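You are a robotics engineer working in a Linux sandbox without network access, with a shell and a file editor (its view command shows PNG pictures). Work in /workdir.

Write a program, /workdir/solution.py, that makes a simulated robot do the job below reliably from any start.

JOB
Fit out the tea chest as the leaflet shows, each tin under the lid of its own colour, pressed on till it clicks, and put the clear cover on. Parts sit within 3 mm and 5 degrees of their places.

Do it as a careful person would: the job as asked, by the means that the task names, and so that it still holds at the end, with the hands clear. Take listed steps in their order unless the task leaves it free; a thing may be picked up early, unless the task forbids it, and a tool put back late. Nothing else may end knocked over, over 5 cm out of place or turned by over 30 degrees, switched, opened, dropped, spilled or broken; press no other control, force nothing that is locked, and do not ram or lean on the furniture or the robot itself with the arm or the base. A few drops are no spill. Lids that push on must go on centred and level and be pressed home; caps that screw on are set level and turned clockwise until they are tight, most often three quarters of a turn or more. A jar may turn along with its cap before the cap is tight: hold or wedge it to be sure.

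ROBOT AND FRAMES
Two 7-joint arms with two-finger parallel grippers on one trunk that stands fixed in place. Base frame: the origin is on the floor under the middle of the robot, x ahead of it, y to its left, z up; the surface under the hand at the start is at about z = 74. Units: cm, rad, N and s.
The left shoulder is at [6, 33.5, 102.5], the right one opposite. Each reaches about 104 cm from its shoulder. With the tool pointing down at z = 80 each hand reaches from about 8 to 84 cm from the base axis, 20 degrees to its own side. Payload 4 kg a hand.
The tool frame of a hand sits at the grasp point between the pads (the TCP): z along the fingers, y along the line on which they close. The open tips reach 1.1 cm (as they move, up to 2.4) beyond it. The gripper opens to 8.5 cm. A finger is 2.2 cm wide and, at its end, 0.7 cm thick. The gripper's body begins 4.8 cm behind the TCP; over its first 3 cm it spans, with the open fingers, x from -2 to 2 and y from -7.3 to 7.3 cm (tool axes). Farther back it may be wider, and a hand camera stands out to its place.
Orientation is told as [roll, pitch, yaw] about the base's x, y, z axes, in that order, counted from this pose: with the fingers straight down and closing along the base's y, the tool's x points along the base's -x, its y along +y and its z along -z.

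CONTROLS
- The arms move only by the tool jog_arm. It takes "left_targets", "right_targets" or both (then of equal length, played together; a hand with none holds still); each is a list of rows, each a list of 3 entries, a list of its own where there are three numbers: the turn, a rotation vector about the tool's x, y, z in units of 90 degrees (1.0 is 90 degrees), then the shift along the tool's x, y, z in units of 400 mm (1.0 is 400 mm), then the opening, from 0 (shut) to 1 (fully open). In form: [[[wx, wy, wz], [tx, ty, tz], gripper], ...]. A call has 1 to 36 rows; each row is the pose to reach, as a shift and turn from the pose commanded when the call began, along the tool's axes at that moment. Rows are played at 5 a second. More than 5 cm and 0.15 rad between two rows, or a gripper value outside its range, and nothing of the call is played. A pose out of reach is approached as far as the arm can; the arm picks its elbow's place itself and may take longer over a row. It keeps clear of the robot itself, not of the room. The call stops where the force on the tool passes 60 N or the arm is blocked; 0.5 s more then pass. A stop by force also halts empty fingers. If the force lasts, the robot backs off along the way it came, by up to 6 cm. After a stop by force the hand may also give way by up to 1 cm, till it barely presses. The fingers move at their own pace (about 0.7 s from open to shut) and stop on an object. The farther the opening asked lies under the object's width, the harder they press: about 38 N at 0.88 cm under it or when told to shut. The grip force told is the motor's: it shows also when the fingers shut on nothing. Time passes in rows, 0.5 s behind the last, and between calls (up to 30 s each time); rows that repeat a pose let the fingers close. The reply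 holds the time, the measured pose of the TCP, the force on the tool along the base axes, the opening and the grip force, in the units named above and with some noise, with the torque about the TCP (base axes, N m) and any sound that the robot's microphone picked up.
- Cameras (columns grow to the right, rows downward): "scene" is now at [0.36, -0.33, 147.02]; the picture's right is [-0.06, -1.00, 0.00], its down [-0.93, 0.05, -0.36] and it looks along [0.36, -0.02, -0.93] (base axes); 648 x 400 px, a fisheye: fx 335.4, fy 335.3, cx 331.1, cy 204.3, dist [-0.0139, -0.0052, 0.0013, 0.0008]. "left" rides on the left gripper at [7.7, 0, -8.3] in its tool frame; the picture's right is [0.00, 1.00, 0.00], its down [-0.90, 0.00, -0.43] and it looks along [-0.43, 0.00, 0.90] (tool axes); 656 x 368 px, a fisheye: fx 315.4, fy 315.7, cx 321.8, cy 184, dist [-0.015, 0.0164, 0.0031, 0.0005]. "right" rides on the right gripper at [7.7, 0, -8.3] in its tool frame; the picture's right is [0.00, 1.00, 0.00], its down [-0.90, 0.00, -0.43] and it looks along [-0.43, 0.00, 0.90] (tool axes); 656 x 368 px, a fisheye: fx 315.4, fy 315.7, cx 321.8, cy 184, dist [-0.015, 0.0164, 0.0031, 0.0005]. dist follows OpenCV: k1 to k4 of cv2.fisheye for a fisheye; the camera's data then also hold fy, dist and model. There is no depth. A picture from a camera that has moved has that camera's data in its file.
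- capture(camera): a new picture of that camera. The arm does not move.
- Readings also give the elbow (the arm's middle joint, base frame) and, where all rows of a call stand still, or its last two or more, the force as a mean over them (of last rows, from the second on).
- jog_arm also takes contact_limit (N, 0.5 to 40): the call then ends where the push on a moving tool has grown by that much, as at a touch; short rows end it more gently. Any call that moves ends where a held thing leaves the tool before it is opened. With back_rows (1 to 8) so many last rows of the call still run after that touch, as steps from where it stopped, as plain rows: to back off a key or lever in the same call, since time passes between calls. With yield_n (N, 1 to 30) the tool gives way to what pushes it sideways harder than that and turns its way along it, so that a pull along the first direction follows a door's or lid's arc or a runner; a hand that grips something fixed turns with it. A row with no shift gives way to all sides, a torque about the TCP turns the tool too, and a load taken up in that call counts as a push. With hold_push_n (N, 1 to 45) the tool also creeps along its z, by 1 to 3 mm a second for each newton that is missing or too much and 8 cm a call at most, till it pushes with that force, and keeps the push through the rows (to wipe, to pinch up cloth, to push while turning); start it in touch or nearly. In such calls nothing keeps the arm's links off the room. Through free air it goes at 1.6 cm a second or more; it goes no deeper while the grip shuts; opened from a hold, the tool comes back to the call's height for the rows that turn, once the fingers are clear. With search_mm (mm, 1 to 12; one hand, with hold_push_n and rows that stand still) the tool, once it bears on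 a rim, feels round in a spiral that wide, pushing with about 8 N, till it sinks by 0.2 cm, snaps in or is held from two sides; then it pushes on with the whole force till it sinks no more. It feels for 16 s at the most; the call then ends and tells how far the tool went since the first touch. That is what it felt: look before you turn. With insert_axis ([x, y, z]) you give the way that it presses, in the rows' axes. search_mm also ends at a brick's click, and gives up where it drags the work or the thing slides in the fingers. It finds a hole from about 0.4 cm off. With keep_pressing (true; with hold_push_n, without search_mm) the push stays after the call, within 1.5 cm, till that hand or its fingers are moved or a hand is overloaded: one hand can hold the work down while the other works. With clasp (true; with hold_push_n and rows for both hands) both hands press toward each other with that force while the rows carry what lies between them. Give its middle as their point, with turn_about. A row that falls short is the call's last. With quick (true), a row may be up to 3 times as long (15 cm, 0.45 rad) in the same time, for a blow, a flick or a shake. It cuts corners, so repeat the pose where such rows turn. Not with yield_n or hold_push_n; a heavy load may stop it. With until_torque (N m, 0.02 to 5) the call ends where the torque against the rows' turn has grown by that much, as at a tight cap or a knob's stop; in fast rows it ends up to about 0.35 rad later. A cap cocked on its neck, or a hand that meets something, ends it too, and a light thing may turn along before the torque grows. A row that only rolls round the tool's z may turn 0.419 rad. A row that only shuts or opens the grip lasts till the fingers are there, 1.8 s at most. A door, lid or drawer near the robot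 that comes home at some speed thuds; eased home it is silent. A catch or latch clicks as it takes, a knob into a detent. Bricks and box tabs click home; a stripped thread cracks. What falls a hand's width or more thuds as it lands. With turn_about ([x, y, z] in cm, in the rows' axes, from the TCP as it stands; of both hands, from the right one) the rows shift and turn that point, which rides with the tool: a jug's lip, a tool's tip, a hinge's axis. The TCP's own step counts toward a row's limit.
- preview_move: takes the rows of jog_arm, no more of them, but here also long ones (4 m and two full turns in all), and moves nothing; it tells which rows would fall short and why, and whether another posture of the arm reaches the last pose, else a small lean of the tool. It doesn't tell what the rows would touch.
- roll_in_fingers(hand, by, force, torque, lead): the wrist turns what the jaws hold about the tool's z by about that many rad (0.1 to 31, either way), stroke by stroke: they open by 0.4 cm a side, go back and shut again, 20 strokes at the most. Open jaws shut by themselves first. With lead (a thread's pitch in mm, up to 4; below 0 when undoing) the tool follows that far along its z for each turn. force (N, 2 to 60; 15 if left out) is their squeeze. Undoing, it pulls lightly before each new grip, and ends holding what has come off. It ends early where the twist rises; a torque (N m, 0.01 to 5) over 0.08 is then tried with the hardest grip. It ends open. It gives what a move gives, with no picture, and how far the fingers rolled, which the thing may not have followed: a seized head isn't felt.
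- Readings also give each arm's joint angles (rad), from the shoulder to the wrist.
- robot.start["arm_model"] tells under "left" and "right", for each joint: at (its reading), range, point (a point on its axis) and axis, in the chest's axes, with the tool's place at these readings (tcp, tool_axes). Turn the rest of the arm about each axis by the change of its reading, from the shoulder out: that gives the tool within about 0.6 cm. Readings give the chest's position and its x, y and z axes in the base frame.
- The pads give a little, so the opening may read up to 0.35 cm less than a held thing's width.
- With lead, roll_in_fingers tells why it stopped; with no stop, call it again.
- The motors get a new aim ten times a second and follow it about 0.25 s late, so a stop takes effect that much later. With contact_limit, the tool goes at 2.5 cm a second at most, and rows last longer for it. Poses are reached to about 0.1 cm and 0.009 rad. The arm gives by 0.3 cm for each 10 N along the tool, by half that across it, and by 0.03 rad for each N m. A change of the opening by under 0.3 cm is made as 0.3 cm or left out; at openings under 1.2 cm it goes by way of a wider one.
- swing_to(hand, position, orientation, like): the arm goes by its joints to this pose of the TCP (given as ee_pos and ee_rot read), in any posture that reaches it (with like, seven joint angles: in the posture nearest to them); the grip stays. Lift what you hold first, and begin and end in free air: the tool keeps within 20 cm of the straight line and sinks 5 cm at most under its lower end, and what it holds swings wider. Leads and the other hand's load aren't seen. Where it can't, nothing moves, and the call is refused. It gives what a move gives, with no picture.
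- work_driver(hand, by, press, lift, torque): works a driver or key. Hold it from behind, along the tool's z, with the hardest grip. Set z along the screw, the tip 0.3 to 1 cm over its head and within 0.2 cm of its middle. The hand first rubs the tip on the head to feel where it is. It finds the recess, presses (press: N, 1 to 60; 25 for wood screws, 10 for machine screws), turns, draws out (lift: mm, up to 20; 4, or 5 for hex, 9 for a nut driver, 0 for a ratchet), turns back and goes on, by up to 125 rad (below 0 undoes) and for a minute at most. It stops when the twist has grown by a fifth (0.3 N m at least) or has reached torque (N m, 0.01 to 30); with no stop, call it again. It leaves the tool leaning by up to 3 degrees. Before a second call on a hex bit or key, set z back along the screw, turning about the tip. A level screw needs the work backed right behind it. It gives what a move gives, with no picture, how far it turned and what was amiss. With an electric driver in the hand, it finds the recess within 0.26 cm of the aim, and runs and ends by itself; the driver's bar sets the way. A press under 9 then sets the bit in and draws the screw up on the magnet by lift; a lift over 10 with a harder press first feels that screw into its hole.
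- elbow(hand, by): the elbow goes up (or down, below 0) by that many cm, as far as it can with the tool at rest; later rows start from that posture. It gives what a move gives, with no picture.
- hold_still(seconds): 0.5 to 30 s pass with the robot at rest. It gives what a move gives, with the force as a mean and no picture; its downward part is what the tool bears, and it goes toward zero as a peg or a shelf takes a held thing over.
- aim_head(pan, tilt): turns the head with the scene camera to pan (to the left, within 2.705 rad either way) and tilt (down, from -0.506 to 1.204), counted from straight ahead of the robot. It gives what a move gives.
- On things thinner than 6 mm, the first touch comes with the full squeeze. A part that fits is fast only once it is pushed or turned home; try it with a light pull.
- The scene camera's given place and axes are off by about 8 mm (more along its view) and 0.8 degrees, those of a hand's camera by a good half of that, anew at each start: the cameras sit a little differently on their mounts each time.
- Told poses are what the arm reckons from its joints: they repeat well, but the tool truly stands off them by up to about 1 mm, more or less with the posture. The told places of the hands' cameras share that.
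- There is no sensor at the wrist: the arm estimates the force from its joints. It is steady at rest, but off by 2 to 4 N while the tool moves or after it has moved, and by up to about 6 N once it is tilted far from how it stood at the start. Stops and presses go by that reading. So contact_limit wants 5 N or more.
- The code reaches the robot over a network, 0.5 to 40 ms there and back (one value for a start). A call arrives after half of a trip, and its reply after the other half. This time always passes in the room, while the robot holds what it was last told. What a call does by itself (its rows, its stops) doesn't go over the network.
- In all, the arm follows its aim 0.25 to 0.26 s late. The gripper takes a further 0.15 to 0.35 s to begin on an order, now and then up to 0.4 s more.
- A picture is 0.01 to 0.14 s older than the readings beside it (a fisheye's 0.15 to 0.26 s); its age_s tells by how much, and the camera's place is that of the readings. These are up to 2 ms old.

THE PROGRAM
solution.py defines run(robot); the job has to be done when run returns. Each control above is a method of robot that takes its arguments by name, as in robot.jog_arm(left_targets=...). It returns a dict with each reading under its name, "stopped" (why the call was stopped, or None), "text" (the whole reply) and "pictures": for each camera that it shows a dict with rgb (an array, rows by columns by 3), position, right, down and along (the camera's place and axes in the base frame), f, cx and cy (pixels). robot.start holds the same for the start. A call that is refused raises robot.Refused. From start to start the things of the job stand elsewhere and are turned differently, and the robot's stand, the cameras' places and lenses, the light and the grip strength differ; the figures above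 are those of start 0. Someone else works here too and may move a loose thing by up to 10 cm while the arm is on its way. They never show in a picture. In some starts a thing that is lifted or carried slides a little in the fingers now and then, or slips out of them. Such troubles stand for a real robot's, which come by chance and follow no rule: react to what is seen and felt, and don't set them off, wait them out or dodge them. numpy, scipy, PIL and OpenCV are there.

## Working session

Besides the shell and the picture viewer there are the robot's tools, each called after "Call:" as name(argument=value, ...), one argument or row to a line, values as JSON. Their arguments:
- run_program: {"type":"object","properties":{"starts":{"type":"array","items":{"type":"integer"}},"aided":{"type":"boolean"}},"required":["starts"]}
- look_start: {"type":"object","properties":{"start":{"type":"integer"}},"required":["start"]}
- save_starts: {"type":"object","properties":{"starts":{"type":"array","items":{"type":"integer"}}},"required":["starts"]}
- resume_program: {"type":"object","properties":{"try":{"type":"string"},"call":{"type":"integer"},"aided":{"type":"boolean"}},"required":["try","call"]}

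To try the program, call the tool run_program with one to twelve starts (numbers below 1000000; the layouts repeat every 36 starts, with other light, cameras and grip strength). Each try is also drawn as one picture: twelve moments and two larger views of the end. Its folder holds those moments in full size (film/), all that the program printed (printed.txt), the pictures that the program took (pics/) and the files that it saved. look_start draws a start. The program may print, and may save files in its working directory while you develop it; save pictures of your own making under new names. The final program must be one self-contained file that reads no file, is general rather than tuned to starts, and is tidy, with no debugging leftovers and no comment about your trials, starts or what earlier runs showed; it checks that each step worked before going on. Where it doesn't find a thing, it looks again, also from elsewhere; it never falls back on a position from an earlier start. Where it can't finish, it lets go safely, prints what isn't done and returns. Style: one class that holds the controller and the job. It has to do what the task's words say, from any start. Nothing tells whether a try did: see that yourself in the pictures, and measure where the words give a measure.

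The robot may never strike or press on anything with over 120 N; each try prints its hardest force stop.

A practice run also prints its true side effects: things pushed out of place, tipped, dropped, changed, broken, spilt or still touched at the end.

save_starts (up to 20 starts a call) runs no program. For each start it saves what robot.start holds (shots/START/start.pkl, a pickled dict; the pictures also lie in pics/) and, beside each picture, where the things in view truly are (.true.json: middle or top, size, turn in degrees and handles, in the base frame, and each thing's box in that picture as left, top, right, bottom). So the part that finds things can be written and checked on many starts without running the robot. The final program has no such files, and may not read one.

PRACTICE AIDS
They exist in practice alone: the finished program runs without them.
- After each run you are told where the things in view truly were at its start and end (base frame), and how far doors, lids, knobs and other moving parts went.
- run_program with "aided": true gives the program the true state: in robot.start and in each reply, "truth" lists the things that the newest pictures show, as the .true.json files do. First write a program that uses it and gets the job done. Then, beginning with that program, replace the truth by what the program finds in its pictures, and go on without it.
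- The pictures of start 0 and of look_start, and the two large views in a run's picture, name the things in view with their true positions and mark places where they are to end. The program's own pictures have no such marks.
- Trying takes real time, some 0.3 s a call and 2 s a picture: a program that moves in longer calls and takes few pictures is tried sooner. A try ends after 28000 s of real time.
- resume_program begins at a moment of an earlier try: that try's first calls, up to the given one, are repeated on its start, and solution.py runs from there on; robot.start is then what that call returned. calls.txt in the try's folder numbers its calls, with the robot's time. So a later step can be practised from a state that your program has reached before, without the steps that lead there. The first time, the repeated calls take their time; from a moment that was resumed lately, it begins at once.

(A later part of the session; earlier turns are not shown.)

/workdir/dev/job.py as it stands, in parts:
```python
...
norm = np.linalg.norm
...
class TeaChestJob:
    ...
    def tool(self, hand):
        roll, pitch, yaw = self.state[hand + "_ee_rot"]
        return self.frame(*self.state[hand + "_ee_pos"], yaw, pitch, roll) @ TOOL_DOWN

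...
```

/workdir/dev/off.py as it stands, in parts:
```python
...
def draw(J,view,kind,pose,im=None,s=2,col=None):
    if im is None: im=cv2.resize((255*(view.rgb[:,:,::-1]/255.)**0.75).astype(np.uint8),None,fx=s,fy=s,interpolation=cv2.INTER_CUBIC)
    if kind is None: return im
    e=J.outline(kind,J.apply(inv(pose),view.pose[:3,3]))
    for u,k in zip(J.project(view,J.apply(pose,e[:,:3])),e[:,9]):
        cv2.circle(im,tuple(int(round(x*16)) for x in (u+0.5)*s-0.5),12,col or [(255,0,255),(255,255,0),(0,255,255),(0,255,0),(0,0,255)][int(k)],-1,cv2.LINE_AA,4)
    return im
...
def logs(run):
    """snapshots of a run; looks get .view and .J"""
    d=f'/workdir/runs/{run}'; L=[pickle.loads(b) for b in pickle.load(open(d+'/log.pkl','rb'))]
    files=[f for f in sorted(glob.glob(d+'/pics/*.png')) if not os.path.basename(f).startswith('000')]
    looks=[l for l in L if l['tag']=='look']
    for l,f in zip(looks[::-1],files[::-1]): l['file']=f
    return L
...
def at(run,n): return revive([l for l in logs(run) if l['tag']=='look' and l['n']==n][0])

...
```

```bash
cd /workdir && cat dev/hook.py dev/mk.py dev/off.py dev/ed.py dev/sum.sh dev/show.py dev/x5.py; ls runs/018_start1 runs/018_start1/pics | head -40; ls runs/018_start1/pics | wc -l
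```

```text
# ======================= DEBUG HOOK (dev only) =======================
import pickle, sys, time, base64, traceback
np.set_printoptions(precision=2, suppress=True, linewidth=200)
RESUME = None
ONLY = None
KEEP = ("mount", "held", "opening", "aim", "chest", "rack", "leaflet", "dividers", "tins", "lids", "scoop", "cover", "parts")


class Tap:
    def __init__(s, robot):
        s._r = robot; s.n = 0; s.start = robot.start; s.Refused = robot.Refused; s.truth = robot.start.get("truth"); s.t = 0

    def __getattr__(s, name):
        f = getattr(s._r, name)
        def call(**kw):
            s.n += 1
            r = f(**kw)
            if r.get("truth"): s.truth = r["truth"]
            s.t = r.get("time_s", s.t)
            if name not in ("capture", "preview_move"):
                hand = s.hand = "left" if "left_targets" in kw else "right" if "right_targets" in kw else kw.get("hand", s.__dict__.get("hand"))
                extra = {k: v for k, v in kw.items() if not k.endswith("_targets")}
                odd = [l for l in r["text"].split("\n") if not l.startswith(("time_s", "left_", "right_", "chest ", "head pan", "left joints allow", "right joints allow"))]
                who = [fr.name for fr in traceback.extract_stack() if fr.name not in ("call", "run", "jog", "<module>")][-2:]
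                line = f"  [{s.n}] t{s.t:.0f} {'>'.join(who)} {name if name != 'jog_arm' else len(kw[hand + '_targets'])} {extra or ''}"
                if hand:
                    line += f" {hand[0].upper()} {np.array(r[hand + '_ee_pos'])} {np.round(r[hand + '_ee_rot'], 3).tolist()} F{r[hand + '_wrist_force']} w{r[hand + '_width']} g{r[hand + '_finger_force']}"
                print(line + ("  !! " + " | ".join(odd).split("; the commanded")[0].replace("the force on the tool changed by as much as was asked", "touch") + "".join(" | " + o for o in odd[1:] if o.startswith("heard")) if odd else ""))
            return r
        return call


def fig(J, p):
    f = J.figures(p)
    return f"({f[0]:.2f} {f[1]:.2f} {f[2]:.2f} | {np.degrees(f[3]):.1f} {np.degrees(f[4]):.1f} {np.degrees(f[5]):.1f})"


class Debug(TeaChestJob):
    def __init__(self, robot):
        super().__init__(Tap(robot))
        self.log = []
        if RESUME:
            d = pickle.loads(base64.b64decode(RESUME))
            self.robot.n = d["n"]
            self.__dict__.update(d["job"])
            if "left_ee_pos" not in self.state:
                self.state = d["state"]
            self.resumed = True

    def snapshot(self, tag, **more):
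        job = {k: v for k, v in self.__dict__.items() if k not in ("robot", "state", "log", "resumed")}
        state = {k: v for k, v in self.state.items() if k not in ("pictures", "arm_model")}
        self.log.append(pickle.dumps(dict(n=self.robot.n, tag=tag, job=job, state=state, truth=self.robot.truth, **more)))

    def look(self, camera):
        v = super().look(camera)
        who = [fr.name for fr in traceback.extract_stack() if fr.name not in ("run", "look", "<module>")][-1]
        print(f"  [{self.robot.n}] look {camera} ({who})")
        self.snapshot("look", camera=camera, who=who, lens={k: x for k, x in v.lens.items() if k != "rgb"})
        return v

    def true_of(self, th):
        n = {"chest": "tea chest", "scoop": "tea scoop", "cover": "clear chest cover", "tin": f"{th.colour} tea tin", "lid": f"{th.colour} tin lid", "long": "long divider", "short": "short divider"}.get(th.kind)
        return [t for t in self.robot.truth or [] if t["name"] == n]

    def versus(self, th, pose):
        c = self.true_of(th)
        if not c: return ""
        h = max(s[6] for s in SOLIDS[th.kind])
        mid = self.apply(pose, (0, 0, h / 2))
        t = min(c, key=lambda t: norm(mid - t["centre"]))
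        dy = (np.degrees(self.figures(pose)[3]) - t["yaw"] - (90 if th.kind == "scoop" else 0) + 90) % 180 - 90
        return f" err{mid - t['centre']}" + ("" if th.colour else f" {dy:.1f}deg") + (f" truetilt {t['tilt']}" if t.get("tilt") else "")

    def search(self, view, thing, *a, **k):
        r = super().search(view, thing, *a, **k)
        print(f"    search {thing.name} {r[1]:.2f} {fig(self, r[0])}{self.versus(thing, r[0])}")
        return r

    def fit(self, views, thing, *a, **k):
        r = super().fit(views, thing, *a, **k)
        self.last_fit = None
        print(f"    fit {thing.name} {r[1]:.2f} {fig(self, r[0])}{self.versus(thing, r[0])}" + (f" shift {fig(self, r[2])}" if len(views) > 1 else ""))
        return r

    def plan(self, part):
        r = super().plan(part)
        print(f"    plan {part.name} {r.hand} cost {r.cost:.1f} pick {fig(self, r.pick @ TOOL_DOWN)}")
        return r

    def offset(self, view, part):
        r = super().offset(view, part)
        print(f"    offset {part.name} {r} {fig(self, inv(self.chest.pose) @ part.pose)}")
        return r

    def holds(self, hand):
        part = self.held[hand]
        r = super().holds(hand)
        if part and not r: print(f"LOST {part.name} call {self.robot.n} at {fig(self, self.tool(hand))}")
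        return r

    def measure_grip(self, view, part):
        old = part.grip
        r = super().measure_grip(view, part)
        d = self.figures(inv(old) @ part.grip)
        print(f"    grip {part.name} {r} change {fig(self, inv(old) @ part.grip)}")
        return r

    def search_fallen(self, views, part, *a):
        r = super().search_fallen(views, part, *a)
        print(f"    search_fallen {part.name} {r[1]:.2f} {fig(self, r[0])}{self.versus(part, r[0])}")
        return r

    def survey(self, hand, point, *a):
        self.dropped = (self.current.name, [p is self.current for p in self.parts].index(True), point) if hasattr(self, "current") else None
        if self.dropped is None: del self.dropped
        return super().survey(hand, point, *a)

    def find_fallen(self, part):
        super().find_fallen(part)
        print(f"   FOUND {part.name} call {self.robot.n} tilt {np.degrees(np.arccos(np.clip(part.pose[2, 2], -1, 1))):.0f} {fig(self, part.pose)}{self.versus(part, part.pose)}")

    def plan_fetch(self, part):
        self.snapshot("fetch", part=part.name)
        p = super().plan_fetch(part)
        print(f"   FETCH {p.hand} cost {p.cost:.1f} w{p.grasp.width} o{p.opening:.1f} g{p.grasp.cost:.1f} z{p.pick[:3, 2]}" + (f" pass {p.passing.cost:.1f}" if p.passing else ""))
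        return p

    def grab(self, part, plan, start=None):
        r = super().grab(part, plan, start)
        if not r: print(f"   MISSED {part.name} call {self.robot.n}")
        return r

    def install(self, part):
        self.current = part
        print(f"=== {part.name} (call {self.robot.n})")
        self.snapshot("install", part=part.name)
        if part.stage == 'done' or ONLY and not any(o in part.name for o in ONLY): return
        return super().install(part)

    def take_stock(self):
        if not RESUME: super().take_stock()


def run(robot):
    import io
    out, sys.stdout = sys.stdout, io.StringIO()
    job = Debug(robot)
    t0 = time.process_time()
    try:
        job.run()
    except Exception:
        traceback.print_exc(file=sys.stdout)
    print("calls", job.robot.n, "cpu", round(time.process_time() - t0), "robot time", job.robot.t)
    pickle.dump(job.log, open("log.pkl", "wb"))
    text, sys.stdout = sys.stdout.getvalue(), out
    open("log.txt", "w").write(text)
    print("\n".join(l for l in text.split("\n") if l and not l.startswith((" ", "===", "LOST"))) [-300:])
#!/usr/bin/env python3
# mk.py clean | dbg [only=a,b] [resume=RUN:CALL]
import sys,pickle,base64
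src=open('/workdir/dev/job.py').read()
if sys.argv[1]!='clean':
    hook=open('/workdir/dev/hook.py').read()
    for a in sys.argv[2:]:
        k,v=a.split('=')
        if k=='only': hook=hook.replace('ONLY = None',f'ONLY = {v.split(",")!r}')
        if k=='resume':
            run,n=v.split(':')
            L=[b for b in pickle.load(open(f'/workdir/runs/{run}/log.pkl','rb')) if (d:=pickle.loads(b))['tag']=='install' and d['n']==int(n)]
            hook=hook.replace('RESUME = None',f'RESUME = {base64.b64encode(L[0]).decode()!r}')
        if k=='extra': hook+=open(v).read()
    src+=hook
open('/workdir/solution.py','w').write(src)
compile(src,'solution.py','exec'); print('ok',len(src.split('\n')))
import sys,pickle,json,glob,time; sys.path.insert(0,'/workdir/dev')
import numpy as np, cv2
from types import SimpleNamespace as NS
import job; from job import *
np.set_printoptions(precision=2,suppress=True,linewidth=170)
def start(i): return TeaChestJob(NS(start=pickle.load(open(f'/workdir/shots/{i}/start.pkl','rb'))))
def draw(J,view,kind,pose,im=None,s=2,col=None):
    if im is None: im=cv2.resize((255*(view.rgb[:,:,::-1]/255.)**0.75).astype(np.uint8),None,fx=s,fy=s,interpolation=cv2.INTER_CUBIC)
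    if kind is None: return im
    e=J.outline(kind,J.apply(inv(pose),view.pose[:3,3]))
    for u,k in zip(J.project(view,J.apply(pose,e[:,:3])),e[:,9]):
        cv2.circle(im,tuple(int(round(x*16)) for x in (u+0.5)*s-0.5),12,col or [(255,0,255),(255,255,0),(0,255,255),(0,255,0),(0,0,255)][int(k)],-1,cv2.LINE_AA,4)
    return im
import os
def logs(run):
    """snapshots of a run; looks get .view and .J"""
    d=f'/workdir/runs/{run}'; L=[pickle.loads(b) for b in pickle.load(open(d+'/log.pkl','rb'))]
    files=[f for f in sorted(glob.glob(d+'/pics/*.png')) if not os.path.basename(f).startswith('000')]
    looks=[l for l in L if l['tag']=='look']
    for l,f in zip(looks[::-1],files[::-1]): l['file']=f
    return L
def revive(l,cls=None):
    J=TeaChestJob.__new__(cls or TeaChestJob); J.__dict__.update(pickle.loads(pickle.dumps(l['job']))); J.state=l['state']; J.truth=l['truth']
    if 'file' not in l: return J
    return J,J.view_of(l['camera'],dict(l['lens'],rgb=cv2.imread(l['file'])[:,:,::-1]))
def at(run,n): return revive([l for l in logs(run) if l['tag']=='look' and l['n']==n][0])

def truth_of(J,th,pose):
    n={"chest":"tea chest","scoop":"tea scoop","cover":"clear chest cover","tin":f"{th.colour} tea tin","lid":f"{th.colour} tin lid","long":"long divider","short":"short divider"}.get(th.kind)
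    c=[t for t in J.truth or [] if t['name']==n]
    if not c: return None
    mid=J.apply(pose,(0,0,max(s[6] for s in SOLIDS[th.kind])/2)); t=min(c,key=lambda t:norm(mid-t['centre']))
    return (mid-t['centre'])@pose[:3,:3], t
_revive=revive
def revive(l,cls=None):
    r=_revive(l,cls); J=r[0] if isinstance(r,tuple) else r
    J.__dict__.setdefault('searches',0)
    for p in J.parts+[J.chest,J.rack,J.leaflet]:
        if not hasattr(p,'stage'): p.stage='done' if p.done else 'ready'; p.racked=p.kind in HALF_LENGTH and p.grasp is None
    return r
s=open('/workdir/dev/job.py').read()
def rep(a,b,n=1):
    global s
    assert s.count(a)==n,(a,s.count(a)); s=s.replace(a,b)
def between(a,b,new):
    global s
    assert s.count(a)==1,(a,s.count(a))
    i=s.index(a); j=s.index(b,i); s=s[:i]+new+s[j:]
def save():
    compile(s,'job.py','exec'); open('/workdir/dev/job.py','w').write(s)
#!/bin/bash
# short digest of a run's log: odd events only
for d in "$@"; do echo "#### $d"; python3 - "$d" <<'P'
import sys,re
L=open(f'/workdir/runs/{sys.argv[1]}/log.txt').read().split('\n')
cur='stock'; n={}; offs={}
for l in L:
    if l.startswith('==='): cur=l[4:]; n[cur]=dict(look=0,find=0,pd=0,adj=0); offs[cur]=[]
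    elif cur in n:
        if '] look' in l: n[cur]['look']+=1
        if 'find>' in l or '(look_at)' in l and False: n[cur]['find']+=1
        if 'put_down>move' in l: n[cur]['pd']+=1
        if l.startswith('    offset'): m=re.search(r' (None|[\d.e-]+) \(',l); offs[cur].append(m.group(1)[:4])
    if l.startswith(('LOST','Stopped','Trace','Not done','   FOUND','   FETCH','   MISSED','The ')): print('  ',l.strip()[:130])
    if '!!' in l and 'contact_limit' not in l and 'hold_push' not in l and 'heard' not in l.split('!!')[1][:8]: print('     ',l.split(' L ')[0].split(' R ')[0].strip(),l.split('!!')[1][:110])
    m=re.search(r'grip .* (True|False) change \((\S+) (\S+) (\S+) \| (\S+) (\S+) (\S+)\)',l)
    if m and (m.group(1)=='False' or max(abs(float(m.group(i))) for i in (2,3,4))>0.25 or abs(float(m.group(6)))>2): print('  ',cur,'::',l.strip())
print('  '+'; '.join(f"{k.split(' (')[0].replace(' divider','')}@{k.split('call ')[1][:-1]} L{v['look']}{' PD%d'%v['pd'] if v['pd'] else ''} {'/'.join(offs[k])}" for k,v in n.items()))
P
done
# show.py run:call ... -> /tmp/a.png (2 columns)
from off import *
ims=[]
for a in sys.argv[1:]:
    run,n=a.split(':'); l=[l for l in logs(run) if l['tag']=='look' and l['n']==int(n)][0]
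    im=cv2.imread(l['file']); im=(255*(im/255.)**0.75).astype(np.uint8); im=cv2.copyMakeBorder(im,0,400-im.shape[0],0,656-im.shape[1],0) if im.shape[0]<400 else cv2.copyMakeBorder(im,0,0,0,656-im.shape[1],0)
    cv2.putText(im,a,(5,15),0,0.5,(0,255,255)); ims.append(im)
if len(ims)%2: ims.append(0*ims[0])
cv2.imwrite('/tmp/a.png',np.vstack([np.hstack(ims[i:i+2]) for i in range(0,len(ims),2)]))

class Debug(Debug):
    """let parts go on the way to the chest, to practise the recovery"""
    CHANCE = 0.6
    def jog(self, hand, poses, **options):
        part = self.held[hand]
        names = [fr.name for fr in traceback.extract_stack()]
        if part and "line_up" in names and "travel" in names and not hasattr(part, "let_go"):
            part.let_go = True
            rng = np.random.default_rng(int(time.time() * 1000))
            if rng.random() < self.CHANCE:
                poses = list(poses)
                k = int(rng.integers(0, max(1, len(poses) - 5)) * rng.choice([0.4, 1]))
                back, rows = inv(self.tool(hand)), []
                for i, p in enumerate(poses[:k + 4]):
                    step = back @ p
                    rows.append([(Rotation.from_matrix(step[:3, :3]).as_rotvec() / (PI / 2)).tolist(), (step[:3, 3] / 40).tolist(),
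                                 float((self.opening[hand] if i < k else part.grasp.width + 0.8) / 8.5)])
                try:
                    self.state = self.robot.jog_arm(**{hand + "_targets": rows})
                    self.opening[hand] = part.grasp.width + 0.8
                    return False
                except self.robot.Refused:
                    pass
        return super().jog(hand, poses, **options)

    def install(self, part):
        try:
            super().install(part)
        except RuntimeError as e:
            print("Stopped", e)
            if part.kind in HALF_LENGTH: raise
            part.pose = None
            if part.kind == "tin": self.lids[part.colour].stage = "done"
runs/018_start1:
calls.txt
film
film.png
log.pkl
log.txt
pics
printed.txt
solution.py

runs/018_start1/pics:
000_left.json
000_left.png
000_right.json
000_right.png
000_scene.json
000_scene.png
009_scene.json
009_scene.png
013_right.json
013_right.png
015_right.json
015_right.png
018_right.json
018_right.png
020_right.json
020_right.png
026_left.json
026_left.png
028_left.json
028_left.png
031_left.json
031_left.png
033_left.json
033_left.png
036_left.json
036_left.png
038_left.json
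038_left.png
048_left.json
734
```

```bash
cd /workdir && ls runs/018_start1/pics/*.png | xargs -n1 basename | sort -n | tr '\n' ' ' | cut -c1-1500; echo; grep -n "look " runs/018_start1/log.txt | head -30; sed -n 1,30p runs/018_start1/calls.txt
```

```text
000_left.png 000_right.png 000_scene.png 009_scene.png 013_right.png 015_right.png 018_right.png 020_right.png 026_left.png 028_left.png 031_left.png 033_left.png 036_left.png 038_left.png 048_left.png 051_left.png 053_left.png 056_left.png 059_left.png 061_left.png 064_left.png 066_left.png 080_left.png 083_left.png 085_left.png 087_left.png 090_left.png 097_left.png 104_left.png 106_left.png 114_left.png 116_left.png 119_left.png 121_left.png 136_left.png 138_left.png 140_left.png 142_left.png 145_left.png 151_left.png 158_left.png 160_left.png 167_left.png 173_left.png 176_left.png 184_left.png 187_left.png 189_left.png 191_left.png 195_right.png 201_right.png 203_right.png 205_right.png 212_right.png 214_right.png 216_right.png 219_left.png 226_left.png 232_left.png 234_left.png 241_left.png 247_left.png 249_left.png 258_left.png 260_left.png 262_left.png 264_left.png 266_left.png 268_left.png 271_left.png 273_left.png 275_left.png 281_left.png 288_left.png 293_left.png 298_left.png 303_left.png 305_left.png 312_left.png 318_left.png 320_left.png 327_left.png 333_left.png 335_left.png 343_left.png 345_left.png 348_left.png 350_left.png 352_left.png 354_left.png 356_left.png 358_left.png 361_left.png 367_left.png 373_left.png 376_right.png 383_right.png 395_right.png 405_right.png 407_right.png 416_right.png 418_right.png 420_right.png 422_right.png 424_right.png 431_right.png 443_right.png 449_right.png 462_right.png 464_right.png 466_right.png 468_right.png 470_right.png

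7:  [7] look scene (head_views)
27:  [10] look right (survey)
29:  [12] look right (survey)
31:  [14] look right (survey)
33:  [16] look right (survey)
42:  [20] look left (survey)
44:  [22] look left (survey)
46:  [24] look left (survey)
48:  [26] look left (survey)
55:  [28] look left (look_at)
60:  [30] look left (approach)
79:  [38] look left (survey)
81:  [40] look left (survey)
83:  [42] look left (survey)
85:  [44] look left (survey)
95:  [46] look left (survey)
97:  [48] look left (survey)
99:  [50] look left (survey)
101:  [52] look left (survey)
123:  [63] look left (survey)
125:  [65] look left (survey)
127:  [67] look left (survey)
129:  [69] look left (survey)
141:  [71] look left (approach)
159:  [77] look left (line_up)
171:  [83] look left (look_at)
180:  [85] look left (approach)
196:  [92] look left (survey)
198:  [94] look left (survey)
200:  [96] look left (survey)
1 4.8 s jog_arm
2 6.3 s jog_arm
3 11.0 s jog_arm
4 12.6 s jog_arm
5 13.6 s aim_head
6 14.7 s hold_still
7 14.7 s capture
8 21.1 s jog_arm
9 22.4 s jog_arm
10 22.4 s capture
11 26.0 s jog_arm
12 26.1 s capture
13 29.6 s jog_arm
14 29.7 s capture
15 33.3 s jog_arm
16 33.3 s capture
17 38.7 s jog_arm
18 43.5 s jog_arm
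19 45.0 s jog_arm
20 45.1 s capture
21 48.6 s jog_arm
22 48.7 s capture
23 52.3 s jog_arm
24 52.3 s capture
25 55.9 s jog_arm
26 55.9 s capture
27 61.0 s jog_arm
28 61.1 s capture
29 64.2 s jog_arm
30 64.2 s capture
```

```bash
cd /workdir && ls runs/018_start1/pics/*.png | wc -l; grep -c "\] look " runs/018_start1/log.txt; ls runs/018_start1/pics/*.png | xargs -n1 basename | sort -n | tail -3; sed -i "s|files=\[f for f in sorted(glob.glob(d+'/pics/\*.png')) if|files=[f for f in sorted(glob.glob(d+'/pics/*.png'),key=lambda f:int(os.path.basename(f).split('_')[0])) if|" dev/off.py; grep -n "files=" dev/off.py; grep -n "=== long" runs/018_start1/log.txt; awk '/=== long/,/=== red tin/' runs/018_start1/log.txt | cut -c1-230
```

```text
367
364
1521_right.png
1527_right.png
1533_right.png
18:    files=[f for f in sorted(glob.glob(d+'/pics/*.png'),key=lambda f:int(os.path.basename(f).split('_')[0])) if not os.path.basename(f).startswith('000')]
312:=== long divider (call 144)
=== long divider (call 144)
    plan long divider left cost 6.1 pick (80.17 28.91 80.22 | -90.8 0.0 5.2)
  [145] t343 approach>travel 28  L [78.79 25.05 89.43] [0.146, 0.297, -1.586] F[-2.1, -1.1, 1.5] w8.53 g0.1
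  [146] look left (approach)
    search rack 0.96 (75.92 27.12 74.00 | -91.3 0.0 0.0)
    fit long divider 0.98 (80.39 27.01 75.80 | -90.7 0.0 0.0) err[-0.01 -0.09  0.  ] 0.3deg
    fit long divider 1.00 (80.39 27.00 75.80 | -90.7 0.0 0.0) err[-0.01 -0.1   0.  ] 0.3deg
    search red tin 0.46 (61.96 20.60 74.00 | 31.1 0.0 0.0) err[-0.94  0.7   0.  ]
    plan long divider left cost 6.0 pick (80.20 28.96 80.22 | -90.7 0.0 5.2)
  [147] t346 grab>travel 6  L [80.25 28.97 83.02] [0.092, -0.002, -1.588] F[-0.9, -0.3, 0.3] w1.89 g0.2
  [148] t347 grab>move 6 {'contact_limit': 10} L [80.17 28.95 80.18] [0.091, -0.002, -1.579] F[-1.0, -0.5, 0.5] w1.89 g0.0
  [149] t349 grab>set_opening 2  L [80.16 28.91 80.28] [0.091, 0.007, -1.582] F[-0.9, -1.1, 1.5] w0.53 g29.1
  [150] t350 pick>move 3  L [80.19 28.96 82.22] [0.091, 0.007, -1.58] F[-1.1, -1.4, 1.2] w0.47 g29.6
  [151] t355 line_up>travel 22  L [58.01  7.72 86.85] [-0.031, 0.024, 2.157] F[0.4, -0.4, 0.2] w1.27 g0.1
  [152] t356 holds>move 2  L [58.07  7.73 90.82] [-0.03, 0.024, 2.16] F[-1.0, -1.3, 0.8] w1.27 g0.0
LOST long divider call 152 at (58.07 7.73 90.82 | -56.2 -1.4 -178.3)
  [153] t360 survey>travel 17  L [54.7   8.4  89.06] [-0.002, 0.0, 0.361] F[-0.8, -0.7, 1.6] w8.49 g0.1
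  [154] look left (survey)
  [155] t363 survey>travel 15  L [57.96  6.85 89.08] [0.002, -0.001, 1.907] F[-1.1, 0.4, 1.4] w8.49 g0.0
  [156] look left (survey)
  [157] t367 survey>travel 15  L [59.64 10.11 89.02] [0.0, 0.002, -2.817] F[-0.1, -2.0, 2.0] w8.49 g0.0
  [158] look left (survey)
  [159] t370 survey>travel 15  L [56.25 11.87 89.04] [0.002, 0.0, -1.278] F[-0.2, -0.1, 1.1] w8.49 g0.1
  [160] look left (survey)
    search red tin 0.97 (63.00 20.08 74.00 | -137.5 0.0 0.0) err[0.1  0.18 0.  ]
    fit red tin 1.00 (62.92 19.88 74.00 | -137.5 0.0 0.0) err[ 0.02 -0.02  0.  ]
    fit red tin 1.00 (62.93 19.88 74.00 | -137.5 0.0 0.0) err[ 0.03 -0.02  0.  ]
    search yellow tin 0.84 (47.48 21.64 74.00 | -90.4 0.0 0.0) err[-0.12  0.24  0.  ]
    fit yellow tin 1.00 (47.50 21.45 74.00 | -90.4 0.0 0.0) err[-0.1   0.05  0.  ]
    fit yellow tin 1.00 (47.50 21.45 74.00 | -90.4 0.0 0.0) err[-0.1   0.05  0.  ]
    search purple tin 0.97 (77.16 5.80 74.00 | -179.9 0.0 0.0) err[-0.14 -0.    0.  ]
    fit purple tin 0.89 (77.28 5.90 74.00 | -179.9 0.0 0.0) err[-0.02  0.1   0.  ]
    fit purple tin 0.72 (77.23 5.87 74.00 | -179.9 0.0 0.0) err[-0.07  0.07  0.  ]
    search_fallen long divider 0.78 (59.80 11.63 74.12 | 144.9 0.0 1.1) err[-0.09 -0.04  0.12] -0.1deg
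   FOUND long divider call 160 tilt 0 (59.81 11.66 74.00 | 144.9 0.0 0.0) err[-0.09 -0.04  0.  ] -0.1deg
    plan long divider right cost 1.2 pick (56.01 14.33 78.34 | -35.1 0.0 0.0)
  [161] t382 park>travel 17  L [31.88 46.85 98.16] [0.002, -0.007, -3.138] F[0.1, -0.6, 1.3] w8.49 g0.0
  [162] t387 approach>travel 24  R [60.18  9.54 87.43] [0.148, 0.299, -0.609] F[0.3, 0.1, 1.1] w8.53 g0.0
  [163] look right (approach)
    fit long divider 1.00 (59.98 11.68 74.00 | 144.8 0.0 0.0) err[ 0.08 -0.02  0.  ] -0.2deg
    fit long divider 0.62 (60.00 11.66 74.00 | 144.8 0.0 0.0) err[ 0.1  -0.04  0.  ] -0.2deg
    search red tin 0.93 (63.12 20.04 74.00 | -129.9 0.0 0.0) err[0.22 0.14 0.  ]
    fit red tin 1.00 (62.92 19.90 74.00 | -129.9 0.0 0.0) err[0.02 0.   0.  ]
    fit red tin 1.00 (62.92 19.90 74.00 | -129.9 0.0 0.0) err[0.02 0.   0.  ]
    search yellow tin 0.20 (50.88 21.84 74.00 | -65.7 0.0 0.0) err[3.28 0.44 0.  ]
    search purple tin 0.33 (75.92 5.92 74.00 | 165.5 0.0 0.0) err[-1.38  0.12  0.  ]
    plan long divider right cost 1.1 pick (56.20 14.34 78.34 | -35.2 0.0 0.0)
  [164] t390 grab>travel 7  R [56.19 14.4  81.06] [-0.002, 0.005, -0.614] F[0.4, -0.4, 1.0] w1.92 g0.0
  [165] t392 grab>move 6 {'contact_limit': 10} R [56.24 14.31 78.31] [0.003, -0.003, -0.614] F[-1.2, -0.7, 0.4] w1.92 g0.2
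  [166] t393 grab>set_opening 2  R [56.24 14.32 78.33] [0.003, -0.003, -0.614] F[-1.1, -0.6, 0.6] w0.47 g29.5
  [167] t394 pick>move 3  R [56.22 14.36 80.41] [0.003, -0.003, -0.614] F[0.1, 0.6, 0.8] w0.47 g28.9
  [168] t400 line_up>travel 24  R [47.93 -6.17 84.94] [0.002, 0.003, -2.857] F[-1.8, -0.4, -0.5] w0.47 g29.4
  [169] look right (line_up)
    fit long divider 0.00 (43.55 -7.51 80.60 | 16.3 -0.2 -0.1) err[-0.06 -0.01  0.  ] 0.3deg
    fit long divider 0.00 (43.55 -7.51 80.16 | 16.3 -0.2 -0.1) err[-0.06 -0.01 -0.44] 0.3deg
    fit long divider 0.00 (43.55 -7.51 79.66 | 16.3 -0.3 -0.1) err[-0.06 -0.01 -0.94] 0.3deg
    grip long divider False change (0.00 0.00 0.00 | 0.0 0.0 0.0)
    fit chest 0.96 (45.61 -6.85 74.00 | 16.3 0.0 0.0) err[0.21 0.05 0.  ] 0.3deg
    fit chest 0.00 (45.87 -6.77 74.00 | 16.2 0.0 0.0) err[0.47 0.13 0.  ] 0.2deg
  [170] t402 look_at>travel 7  R [44.91 -7.07 95.26] [0.0, 0.295, -2.857] F[-0.4, 1.3, 0.8] w0.47 g28.7
  [171] look right (look_at)
    search chest 0.86 (45.00 -6.28 74.00 | -164.8 0.0 0.0) err[-0.4   0.62  0.  ] -0.8deg
    fit chest 0.95 (45.42 -6.88 74.00 | 16.3 0.0 0.0) err[0.02 0.02 0.  ] 0.3deg
    fit chest 0.94 (45.42 -6.88 74.00 | 16.3 0.0 0.0) err[0.02 0.02 0.  ] 0.3deg
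    fit chest 0.92 (45.41 -6.88 74.00 | -163.7 0.0 0.0) err[0.01 0.02 0.  ] 0.3deg
    fit chest 0.94 (45.42 -6.88 74.00 | -163.7 0.0 0.0) err[0.02 0.02 0.  ] 0.3deg
  [172] t404 line_up>travel 6  R [48.06 -6.14 86.56] [-0.003, 0.004, -2.857] F[-1.7, -0.5, 0.2] w0.47 g29.2
  [173] look right (line_up)
    fit long divider 0.00 (43.68 -7.46 82.22 | 16.3 -0.3 0.2) err[-0.03 -0.06  0.32] 0.3deg truetilt 4
    fit long divider 0.00 (43.69 -7.45 81.70 | 16.3 -0.5 0.2) err[-0.02 -0.06 -0.2 ] 0.3deg truetilt 4
    fit long divider 0.83 (43.70 -7.45 81.17 | 16.3 -0.6 0.2) err[-0.02 -0.06 -0.73] 0.3deg truetilt 4
    grip long divider True change (0.00 0.00 0.00 | -0.0 0.0 0.0)
    fit chest 0.96 (45.79 -6.80 74.00 | 16.3 0.0 0.0) err[0.39 0.1  0.  ] 0.3deg
    fit chest 0.97 (46.13 -6.70 74.00 | 16.3 0.0 0.0) err[0.73 0.2  0.  ] 0.3deg
  [174] t406 lower>move 4  R [48.77 -5.89 84.13] [0.002, -0.009, -2.857] F[-0.3, 0.7, -1.1] w0.47 g29.4
  [175] t411 place>lower 21 {'contact_limit': 8} R [48.82 -5.9  80.77] [-0.004, -0.005, -2.857] F[0.1, 0.3, 0.0] w0.47 g29.3  !! stopped in row 21 (right hand): touch
  [176] t412 release>set_opening 2  R [48.82 -5.9  80.76] [-0.004, -0.005, -2.857] F[0.2, 0.4, -0.9] w1.49 g0.0
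  [177] t413 release>move 3  R [48.79 -5.93 84.3 ] [-0.004, -0.003, -2.857] F[0.8, -0.5, -1.2] w1.49 g0.1
  [178] t415 look_at>travel 6  R [42.59 -7.68 86.28] [0.003, 0.295, -2.857] F[0.2, 0.1, 1.5] w8.49 g0.0
  [179] look right (look_at)
    fit chest 0.17 (46.13 -6.68 74.00 | 16.3 0.0 0.0) err[0.73 0.22 0.  ] 0.3deg
    fit chest 0.19 (46.14 -6.68 74.00 | 16.3 0.0 0.0) err[0.74 0.22 0.  ] 0.3deg
  [180] t417 look_at>travel 6  R [45.63 -6.89 95.28] [0.004, 0.302, -2.855] F[1.7, 0.6, 1.1] w8.49 g0.0
  [181] look right (look_at)
    search chest 0.86 (44.77 -6.50 74.00 | -163.6 0.0 0.0) err[-0.62  0.4   0.  ] 0.4deg
    fit chest 0.96 (45.46 -6.86 74.00 | 16.4 0.0 0.0) err[0.06 0.04 0.  ] 0.4deg
    fit chest 0.97 (45.46 -6.86 74.00 | 16.4 0.0 0.0) err[0.06 0.04 0.  ] 0.4deg
    fit chest 0.96 (45.46 -6.86 74.00 | -163.6 0.0 0.0) err[0.06 0.04 0.  ] 0.4deg
    fit chest 0.97 (45.46 -6.86 74.00 | -163.6 0.0 0.0) err[0.06 0.04 0.  ] 0.4deg
  [182] t420 look_at>travel 6  R [42.05 -7.77 87.27] [-0.005, 0.302, -2.859] F[0.2, 0.5, 1.2] w8.49 g0.1
  [183] look right (look_at)
    fit chest 0.91 (45.46 -6.85 74.00 | 16.3 0.0 0.0) err[0.06 0.05 0.  ] 0.3deg
    fit chest 0.91 (45.46 -6.84 74.00 | 16.3 0.0 0.0) err[0.06 0.06 0.  ] 0.3deg
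    fit long divider 0.50 (43.43 -7.42 74.75 | 16.2 0.0 0.0) err[-0.97 -0.22 -1.65] 0.2deg
    fit long divider 0.50 (43.43 -7.42 74.75 | 16.2 0.0 0.0) err[-0.97 -0.22 -1.65] 0.2deg
    offset long divider 0.25741256488773817 (-2.11 0.02 0.75 | -0.1 0.0 0.0)
=== red tin (call 183)
```

```bash
cd /workdir/dev && cat > t22.py <<'E'
from off import *
ims=[]
for n in (169,173,183):
    J,v=at('018_start1',n); d=J.dividers[3]
    im=draw(J,v,'chest',J.chest.pose,s=1.5)
    pose=v.tool@d.grip if J.held[v.camera] else d.pose
    im=draw(J,v,'long',pose,im,s=1.5); ims.append(im)
cv2.imwrite('/tmp/a.png',np.vstack(ims))
E
python3 t22.py
```

```text
(no output)
```

View /tmp/a.png

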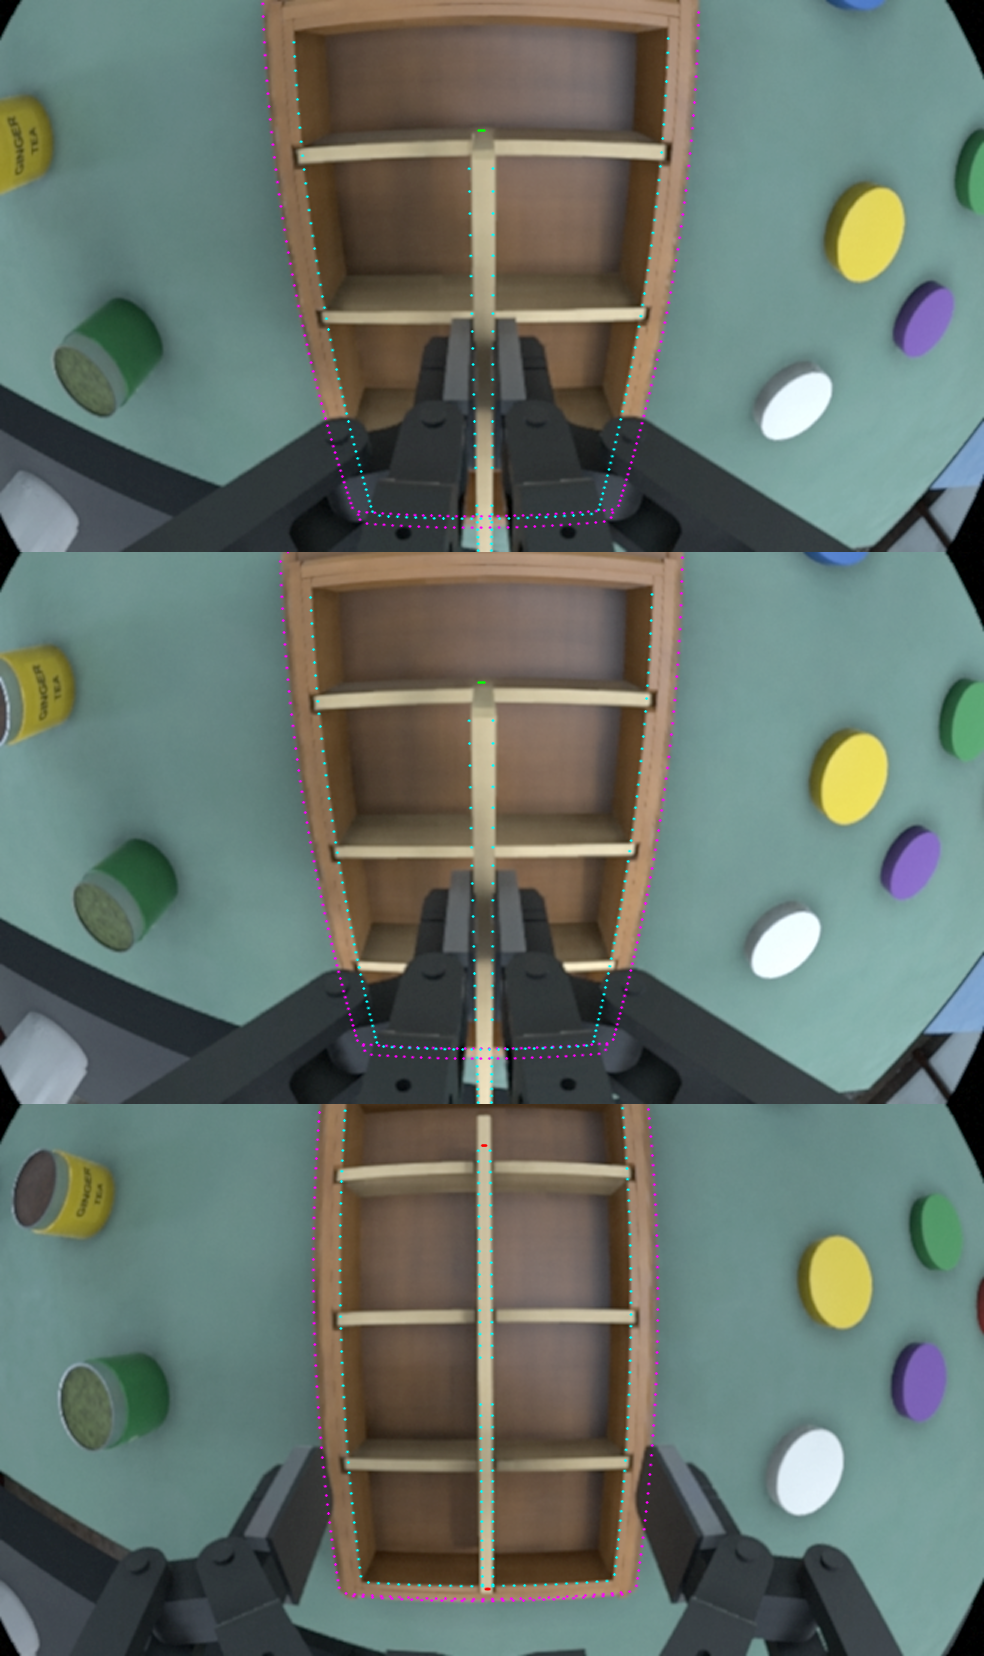

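```bash
cd /workdir && grep -n "MISSED" runs/018_start3/log.txt; awk '/MISSED red lid/{print NR}' runs/018_start3/log.txt | head -1 | xargs -I{} sh -c 'sed -n "$(({}-22)),$(({}+12))p" runs/018_start3/log.txt | cut -c1-210'
```

```text
761:   MISSED red lid call 389
    fit blue lid 0.76 (55.41 -17.14 74.00 | -95.1 0.0 0.0)
    search_fallen red lid 0.89 (58.86 -22.47 75.34 | 8.9 -0.2 -179.2) err[-0.03  0.04  0.09]
   FOUND red lid call 384 tilt 0 (58.87 -22.46 74.00 | -97.0 0.0 0.0) err[-0.03  0.04  0.05]
    plan red lid right cost 1.3 pick (58.99 -22.61 76.36 | -52.0 5.7 0.0)
  [385] t898 approach>travel 8  R [ 58.96 -22.49  82.87] [-0.002, 0.101, -0.906] F[0.7, -1.1, -3.0] w8.53 g0.1
  [386] look right (approach)
    search red lid 0.93 (59.00 -22.72 74.00 | 123.9 0.0 0.0) err[ 0.1  -0.22  0.05]
    fit red lid 0.73 (58.88 -22.50 74.00 | 123.9 0.0 0.0) err[-0.02 -0.    0.05]
    fit red lid 0.97 (58.88 -22.49 74.00 | 123.9 0.0 0.0) err[-0.02  0.01  0.05]
    search green lid 0.99 (49.32 -33.92 74.00 | 71.1 0.0 0.0) err[ 0.22 -0.12  0.05]
    fit green lid 1.00 (49.04 -33.72 74.00 | 71.1 0.0 0.0) err[-0.06  0.08  0.05]
    fit green lid 1.00 (49.03 -33.72 74.00 | 71.1 0.0 0.0) err[-0.07  0.08  0.05]
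    search blue lid 0.98 (55.36 -16.88 74.00 | -159.7 0.0 0.0)
    fit blue lid 1.00 (55.42 -17.15 74.00 | -159.7 0.0 0.0)
    fit blue lid 1.00 (55.42 -17.15 74.00 | -159.7 0.0 0.0)
    search white lid 0.98 (59.56 -36.16 74.00 | 103.0 0.0 0.0)
    fit white lid 0.89 (59.42 -35.89 74.00 | 103.0 0.0 0.0)
    fit white lid 0.96 (59.42 -35.89 74.00 | 103.0 0.0 0.0)
    plan red lid right cost 1.3 pick (59.00 -22.66 76.36 | -56.1 5.7 -0.0)
  [387] t902 grab>travel 7  R [ 58.94 -22.62  78.16] [0.002, 0.098, -0.977] F[-1.0, -1.5, -2.1] w7.13 g0.1
  [388] t903 grab>move 4 {'contact_limit': 10} R [ 59.02 -22.61  76.97] [-0.002, 0.096, -0.977] F[0.2, -2.8, 1.1] w7.16 g0.8  !! stopped in row 4 (right hand): touch
  [389] t904 grab>move 1  R [ 58.98 -22.75  78.12] [0.001, 0.098, -0.978] F[2.2, -2.4, -1.0] w7.13 g0.0
   MISSED red lid call 389
    plan red lid right cost 1.3 pick (59.00 -22.66 76.36 | -56.1 5.7 -0.0)
  [390] t907 approach>travel 8  R [ 58.99 -22.52  82.85] [0.002, 0.108, -0.977] F[-0.8, -0.9, -1.6] w8.53 g0.0
  [391] look right (approach)
    search red lid 0.98 (54.52 -26.12 74.00 | 83.6 0.0 0.0) err[-0.38 -0.02  0.05]
    fit red lid 0.96 (54.83 -26.02 74.00 | 83.6 0.0 0.0) err[-0.07  0.08  0.05]
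    fit red lid 0.96 (54.83 -26.01 74.00 | 83.6 0.0 0.0) err[-0.07  0.09  0.05]
    search green lid 0.99 (49.00 -33.68 74.00 | 68.7 0.0 0.0) err[-0.1   0.12  0.05]
    fit green lid 1.00 (49.07 -33.72 74.00 | 68.7 0.0 0.0) err[-0.03  0.08  0.05]
    fit green lid 1.00 (49.07 -33.72 74.00 | 68.7 0.0 0.0) err[-0.03  0.08  0.05]
    search blue lid 0.99 (55.64 -16.76 74.00 | -146.0 0.0 0.0)
    fit blue lid 1.00 (55.42 -17.15 74.00 | -146.0 0.0 0.0)
    fit blue lid 1.00 (55.42 -17.15 74.00 | -146.0 0.0 0.0)
```

```bash
cd /workdir && grep -h "place>lower\|place>press\|press>" runs/017_start0/log.txt | cut -c1-200 | head -40; grep -h -B3 -A3 "grip .*change" runs/01[3-7]_*/log.txt | grep "grip " | awk '{n=NF; z=$(n-4); if (z>0.2||z<-0.2) print}' | head -20
```

```text
  [42] t84 place>lower 21 {'contact_limit': 8} L [49.47  6.98 79.  ] [-0.002, 0.0, -2.946] F[-1.9, 0.8, 6.4] w0.48 g35.7
  [60] t114 place>lower 21 {'contact_limit': 8} L [50.84  0.65 79.06] [-0.002, -0.002, -2.951] F[-1.6, 0.0, 4.6] w0.48 g35.9
  [78] t144 place>lower 21 {'contact_limit': 8} L [52.1  -5.73 79.09] [0.0, -0.003, -2.949] F[-1.3, 0.6, 6.0] w0.48 g35.3
  [96] t174 place>lower 21 {'contact_limit': 8} L [49.96  5.38 78.95] [0.002, -0.002, -1.377] F[-1.9, 0.2, 4.6] w0.48 g35.1
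  [114] t202 place>lower 11 {'contact_limit': 8} L [52.04 10.99 81.01] [0.0, -0.002, 2.557] F[-1.6, -0.3, 4.6] w4.88 g32.3
  [132] t228 place>lower 11 {'contact_limit': 8} L [53.42  4.51 81.05] [0.0, 0.005, 2.559] F[-2.3, 0.1, 4.1] w4.88 g30.5
  [150] t256 place>lower 11 {'contact_limit': 8} L [54.8  -2.09 81.09] [0.0, -0.106, 2.547] F[-1.8, 0.8, 4.2] w4.84 g31.1
  [168] t282 place>lower 11 {'contact_limit': 8} L [45.81  9.6  81.07] [0.002, 0.002, 2.548] F[-0.7, 1.1, 5.7] w4.88 g31.6
  [186] t306 place>lower 11 {'contact_limit': 8} L [46.95  3.18 81.07] [0.0, -0.011, 2.553] F[-2.3, 1.1, 5.2] w4.88 g30.7
  [204] t334 place>lower 11 {'contact_limit': 8} L [48.27 -3.23 81.02] [0.002, -0.004, 2.552] F[-1.2, 0.6, 6.2] w4.88 g32.4
  [219] t361 place>lower 5 {'contact_limit': 8} R [52.1  11.06 81.25] [-0.004, 0.007, -2.159] F[-1.0, -0.7, 4.5] w5.52 g34.2
  [220] t363 place>press 8 {'hold_push_n': 20} R [52.16 11.09 81.09] [-0.003, 0.016, -2.159] F[-3.0, -4.9, 20.2] w5.52 g34.5  !! heard: snap
  [221] t365 press>move 5  R [52.06 11.05 82.  ] [-0.003, 0.009, -2.159] F[1.6, -0.6, -1.4] w5.52 g33.6
  [223] t367 press>lower 2 {'contact_limit': 8} R [52.19 10.82 81.14] [-0.004, 0.011, -2.157] F[0.5, -1.2, 4.1] w5.52 g33.6
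  [237] t392 place>lower 5 {'contact_limit': 8} R [53.51  4.62 81.24] [0.004, 0.0, -2.16] F[-2.1, 0.7, 4.8] w5.52 g34.1
  [238] t394 place>press 8 {'hold_push_n': 20} R [53.57  4.66 81.12] [0.005, 0.0, -2.16] F[-5.5, -2.3, 19.3] w5.52 g34.1  !! heard: snap
  [239] t396 press>move 5  R [53.47  4.59 82.04] [-0.002, -0.005, -2.161] F[-1.2, 0.8, -1.3] w5.52 g34.2
  [241] t398 press>lower 2 {'contact_limit': 8} R [53.45  4.5  81.13] [0.007, 0.002, -2.163] F[-1.5, -0.6, 3.4] w5.52 g34.7
  [255] t419 place>lower 5 {'contact_limit': 8} R [54.67 -2.02 81.32] [0.0, 0.003, -2.159] F[-1.1, -1.5, 5.7] w5.52 g33.8
  [256] t422 place>press 8 {'hold_push_n': 20} R [54.69 -2.01 81.18] [0.002, 0.007, -2.159] F[-4.1, -3.8, 18.8] w5.52 g33.8  !! heard: snap
  [257] t423 press>move 5  R [54.57 -2.08 82.31] [0.0, 0.002, -2.159] F[0.0, -0.3, -2.6] w5.52 g33.4
  [259] t425 press>lower 2 {'contact_limit': 8} R [54.7  -1.97 81.23] [-0.006, 0.009, -2.168] F[-1.9, -0.2, 1.2] w5.52 g33.1  !! stopped in row 2 (right hand): touch
  [273] t447 place>lower 5 {'contact_limit': 8} R [45.91  9.71 81.28] [0.002, -0.007, -2.159] F[0.4, 0.5, 0.1] w5.52 g34.9  !! stopped in row 5 (right hand): touch
  [274] t449 place>press 8 {'hold_push_n': 20} R [45.94  9.71 81.15] [0.002, -0.004, -2.159] F[-4.0, -3.7, 18.4] w5.52 g35.0  !! heard: snap
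  [275] t451 press>move 5  R [45.98  9.6  82.26] [0.002, -0.007, -2.159] F[0.4, 0.7, -1.7] w5.52 g34.5
  [277] t452 press>lower 2 {'contact_limit': 8} R [45.87  9.62 81.19] [-0.005, -0.012, -2.159] F[-2.6, -1.1, 4.8] w5.52 g34.5
  [291] t476 place>lower 5 {'contact_limit': 8} R [47.    3.25 81.31] [-0.005, 0.005, -2.163] F[0.6, -1.0, 4.5] w5.52 g34.2
  [292] t478 place>press 8 {'hold_push_n': 20} R [47.05  3.26 81.19] [-0.003, 0.007, -2.164] F[-2.0, -4.7, 19.7] w5.52 g34.6  !! heard: snap
  [293] t479 press>move 5  R [46.97  3.23 82.31] [-0.005, 0.002, -2.163] F[0.7, -0.1, -2.5] w5.52 g33.8
  [295] t482 press>lower 2 {'contact_limit': 8} R [47.1   3.17 81.26] [0.004, 0.0, -2.162] F[0.5, 0.5, -0.9] w5.52 g34.6  !! stopped in row 2 (right hand): touch
  [309] t502 place>lower 5 {'contact_limit': 8} R [48.36 -3.25 81.33] [0.001, -0.003, -2.159] F[0.3, 0.4, -0.3] w5.48 g32.5  !! stopped in row 5 (right hand): touch
  [310] t504 place>press 8 {'hold_push_n': 20} R [48.37 -3.17 81.16] [0.004, 0.0, -2.159] F[-4.4, -3.5, 19.8] w5.48 g32.9  !! heard: snap
  [311] t506 press>move 5  R [48.36 -3.22 82.46] [0.0, -0.003, -2.159] F[0.7, 0.4, -3.2] w5.48 g32.4
  [313] t508 press>lower 2 {'contact_limit': 8} R [48.37 -3.15 81.19] [0.006, 0.002, -2.161] F[-1.3, 2.4, 0.4] w5.48 g32.3  !! stopped in row 2 (right hand): touch
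  [341] t552 place>lower 10 {'contact_limit': 8} L [50.26 -8.94 80.25] [0.0, -0.291, -2.951] F[0.1, 1.1, 1.5] w1.2 g34.7
  [356] t583 place>lower 11 {'contact_limit': 8} R [50.48  1.44 83.44] [0.003, 0.107, -2.949] F[-0.3, -0.2, 4.2] w6.0 g37.2
    grip short divider True change (0.02 -0.02 -0.43 | -0.3 -1.1 0.0)
    grip short divider True change (-0.02 0.04 -0.37 | -0.2 1.1 -0.0)
    grip green tin True change (-0.09 0.02 0.22 | 0.0 -0.3 0.0)
    grip yellow tin True change (-0.07 0.02 0.22 | -0.0 -0.4 0.0)
    grip white tin True change (-0.11 0.02 0.22 | -0.0 -0.4 -0.0)
    grip purple tin True change (-0.09 0.03 0.23 | -0.0 -0.4 0.0)
    grip long divider True change (-0.07 0.03 -0.40 | -0.2 0.3 -0.0)
    grip red tin True change (-0.13 0.05 0.21 | -0.0 -0.0 -0.0)
    grip white tin True change (-0.10 0.04 0.22 | 0.0 -0.6 -0.0)
    grip purple tin True change (-0.10 0.04 0.21 | -0.0 -0.3 0.0)
    grip short divider True change (-0.00 0.05 -0.30 | -0.0 0.8 -0.0)
    grip red tin True change (-0.11 0.05 0.21 | -0.0 -0.4 0.0)
    grip green tin True change (-0.07 0.05 0.21 | 0.0 -0.3 -0.0)
    grip blue tin True change (-0.01 0.05 0.26 | 0.0 -0.3 -0.0)
    grip white tin True change (-0.20 0.06 0.32 | -0.0 -1.0 -0.0)
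    grip white lid True change (0.01 -0.01 0.32 | 0.0 -0.8 0.0)
    grip red tin True change (-0.09 -0.01 0.21 | 0.0 -0.3 0.0)
    grip green tin True change (-0.12 -0.02 0.22 | -0.0 -0.5 0.0)
    grip long divider True change (-0.01 0.00 -0.41 | -0.0 0.2 -0.0)
    grip long divider True change (-0.01 -0.00 -0.37 | -0.0 0.2 -0.0)
```

```bash
cd /workdir/dev && cat > t23.py <<'E'
from off import *
for d in sorted(glob.glob('/workdir/runs/*/log.pkl')):
    run=d.split('/')[-2]
    try: L=logs(run)
    except Exception as e: continue
    last={}; touched=set()
    for l in L:
        if not isinstance(l,dict) or not l.get('truth'): continue
        for p in l['job'].get('parts',[]):
            if p.grasp is not None: touched.add((p.colour,p.kind))
        for t in l['truth']:
            n=t['name']
            if n=='short divider': continue
            c=np.array(t['centre'])
            w=n.split()
            key=(w[0],'lid') if 'lid' in n else (w[0],'tin') if 'tin' in n else (None,{'long divider':'long','tea scoop':'scoop','clear chest cover':'cover'}.get(n,n))
            if n in last and norm(c-last[n][0])>0.8 and key not in touched:
                print(run,n,'calls',last[n][1],l['n'],c-last[n][0],'yaw',last[n][2],t.get('yaw'))
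            last[n]=(c,l['n'],t.get('yaw'))
E
python3 t23.py
```

```text
Traceback (most recent call last):
  File "/workdir/dev/t23.py", line 10, in <module>
    if p.grasp is not None: touched.add((p.colour,p.kind))
       ^^^^^^^
AttributeError: 'types.SimpleNamespace' object has no attribute 'grasp'. Did you mean: 'grip'?
```

```bash
cd /workdir/dev && sed -i "s/if p.grasp is not None:/if getattr(p,'grasp',None) is not None or p.grip is not None:/" t23.py && python3 t23.py
```

```text
007_start0 blue tea tin calls 74 76 [-0.2  5.5  0. ] yaw -108.0 -104.0
011_start9 tea scoop calls 332 335 [-1.2 -6.3  0. ] yaw 74.0 72.0
014_start7 yellow tea tin calls 130 132 [1.3 3.2 0. ] yaw 72.0 73.0
016_start11 red tin lid calls 67 71 [ 7.6 -0.6  0. ] yaw -147.0 -152.0
```

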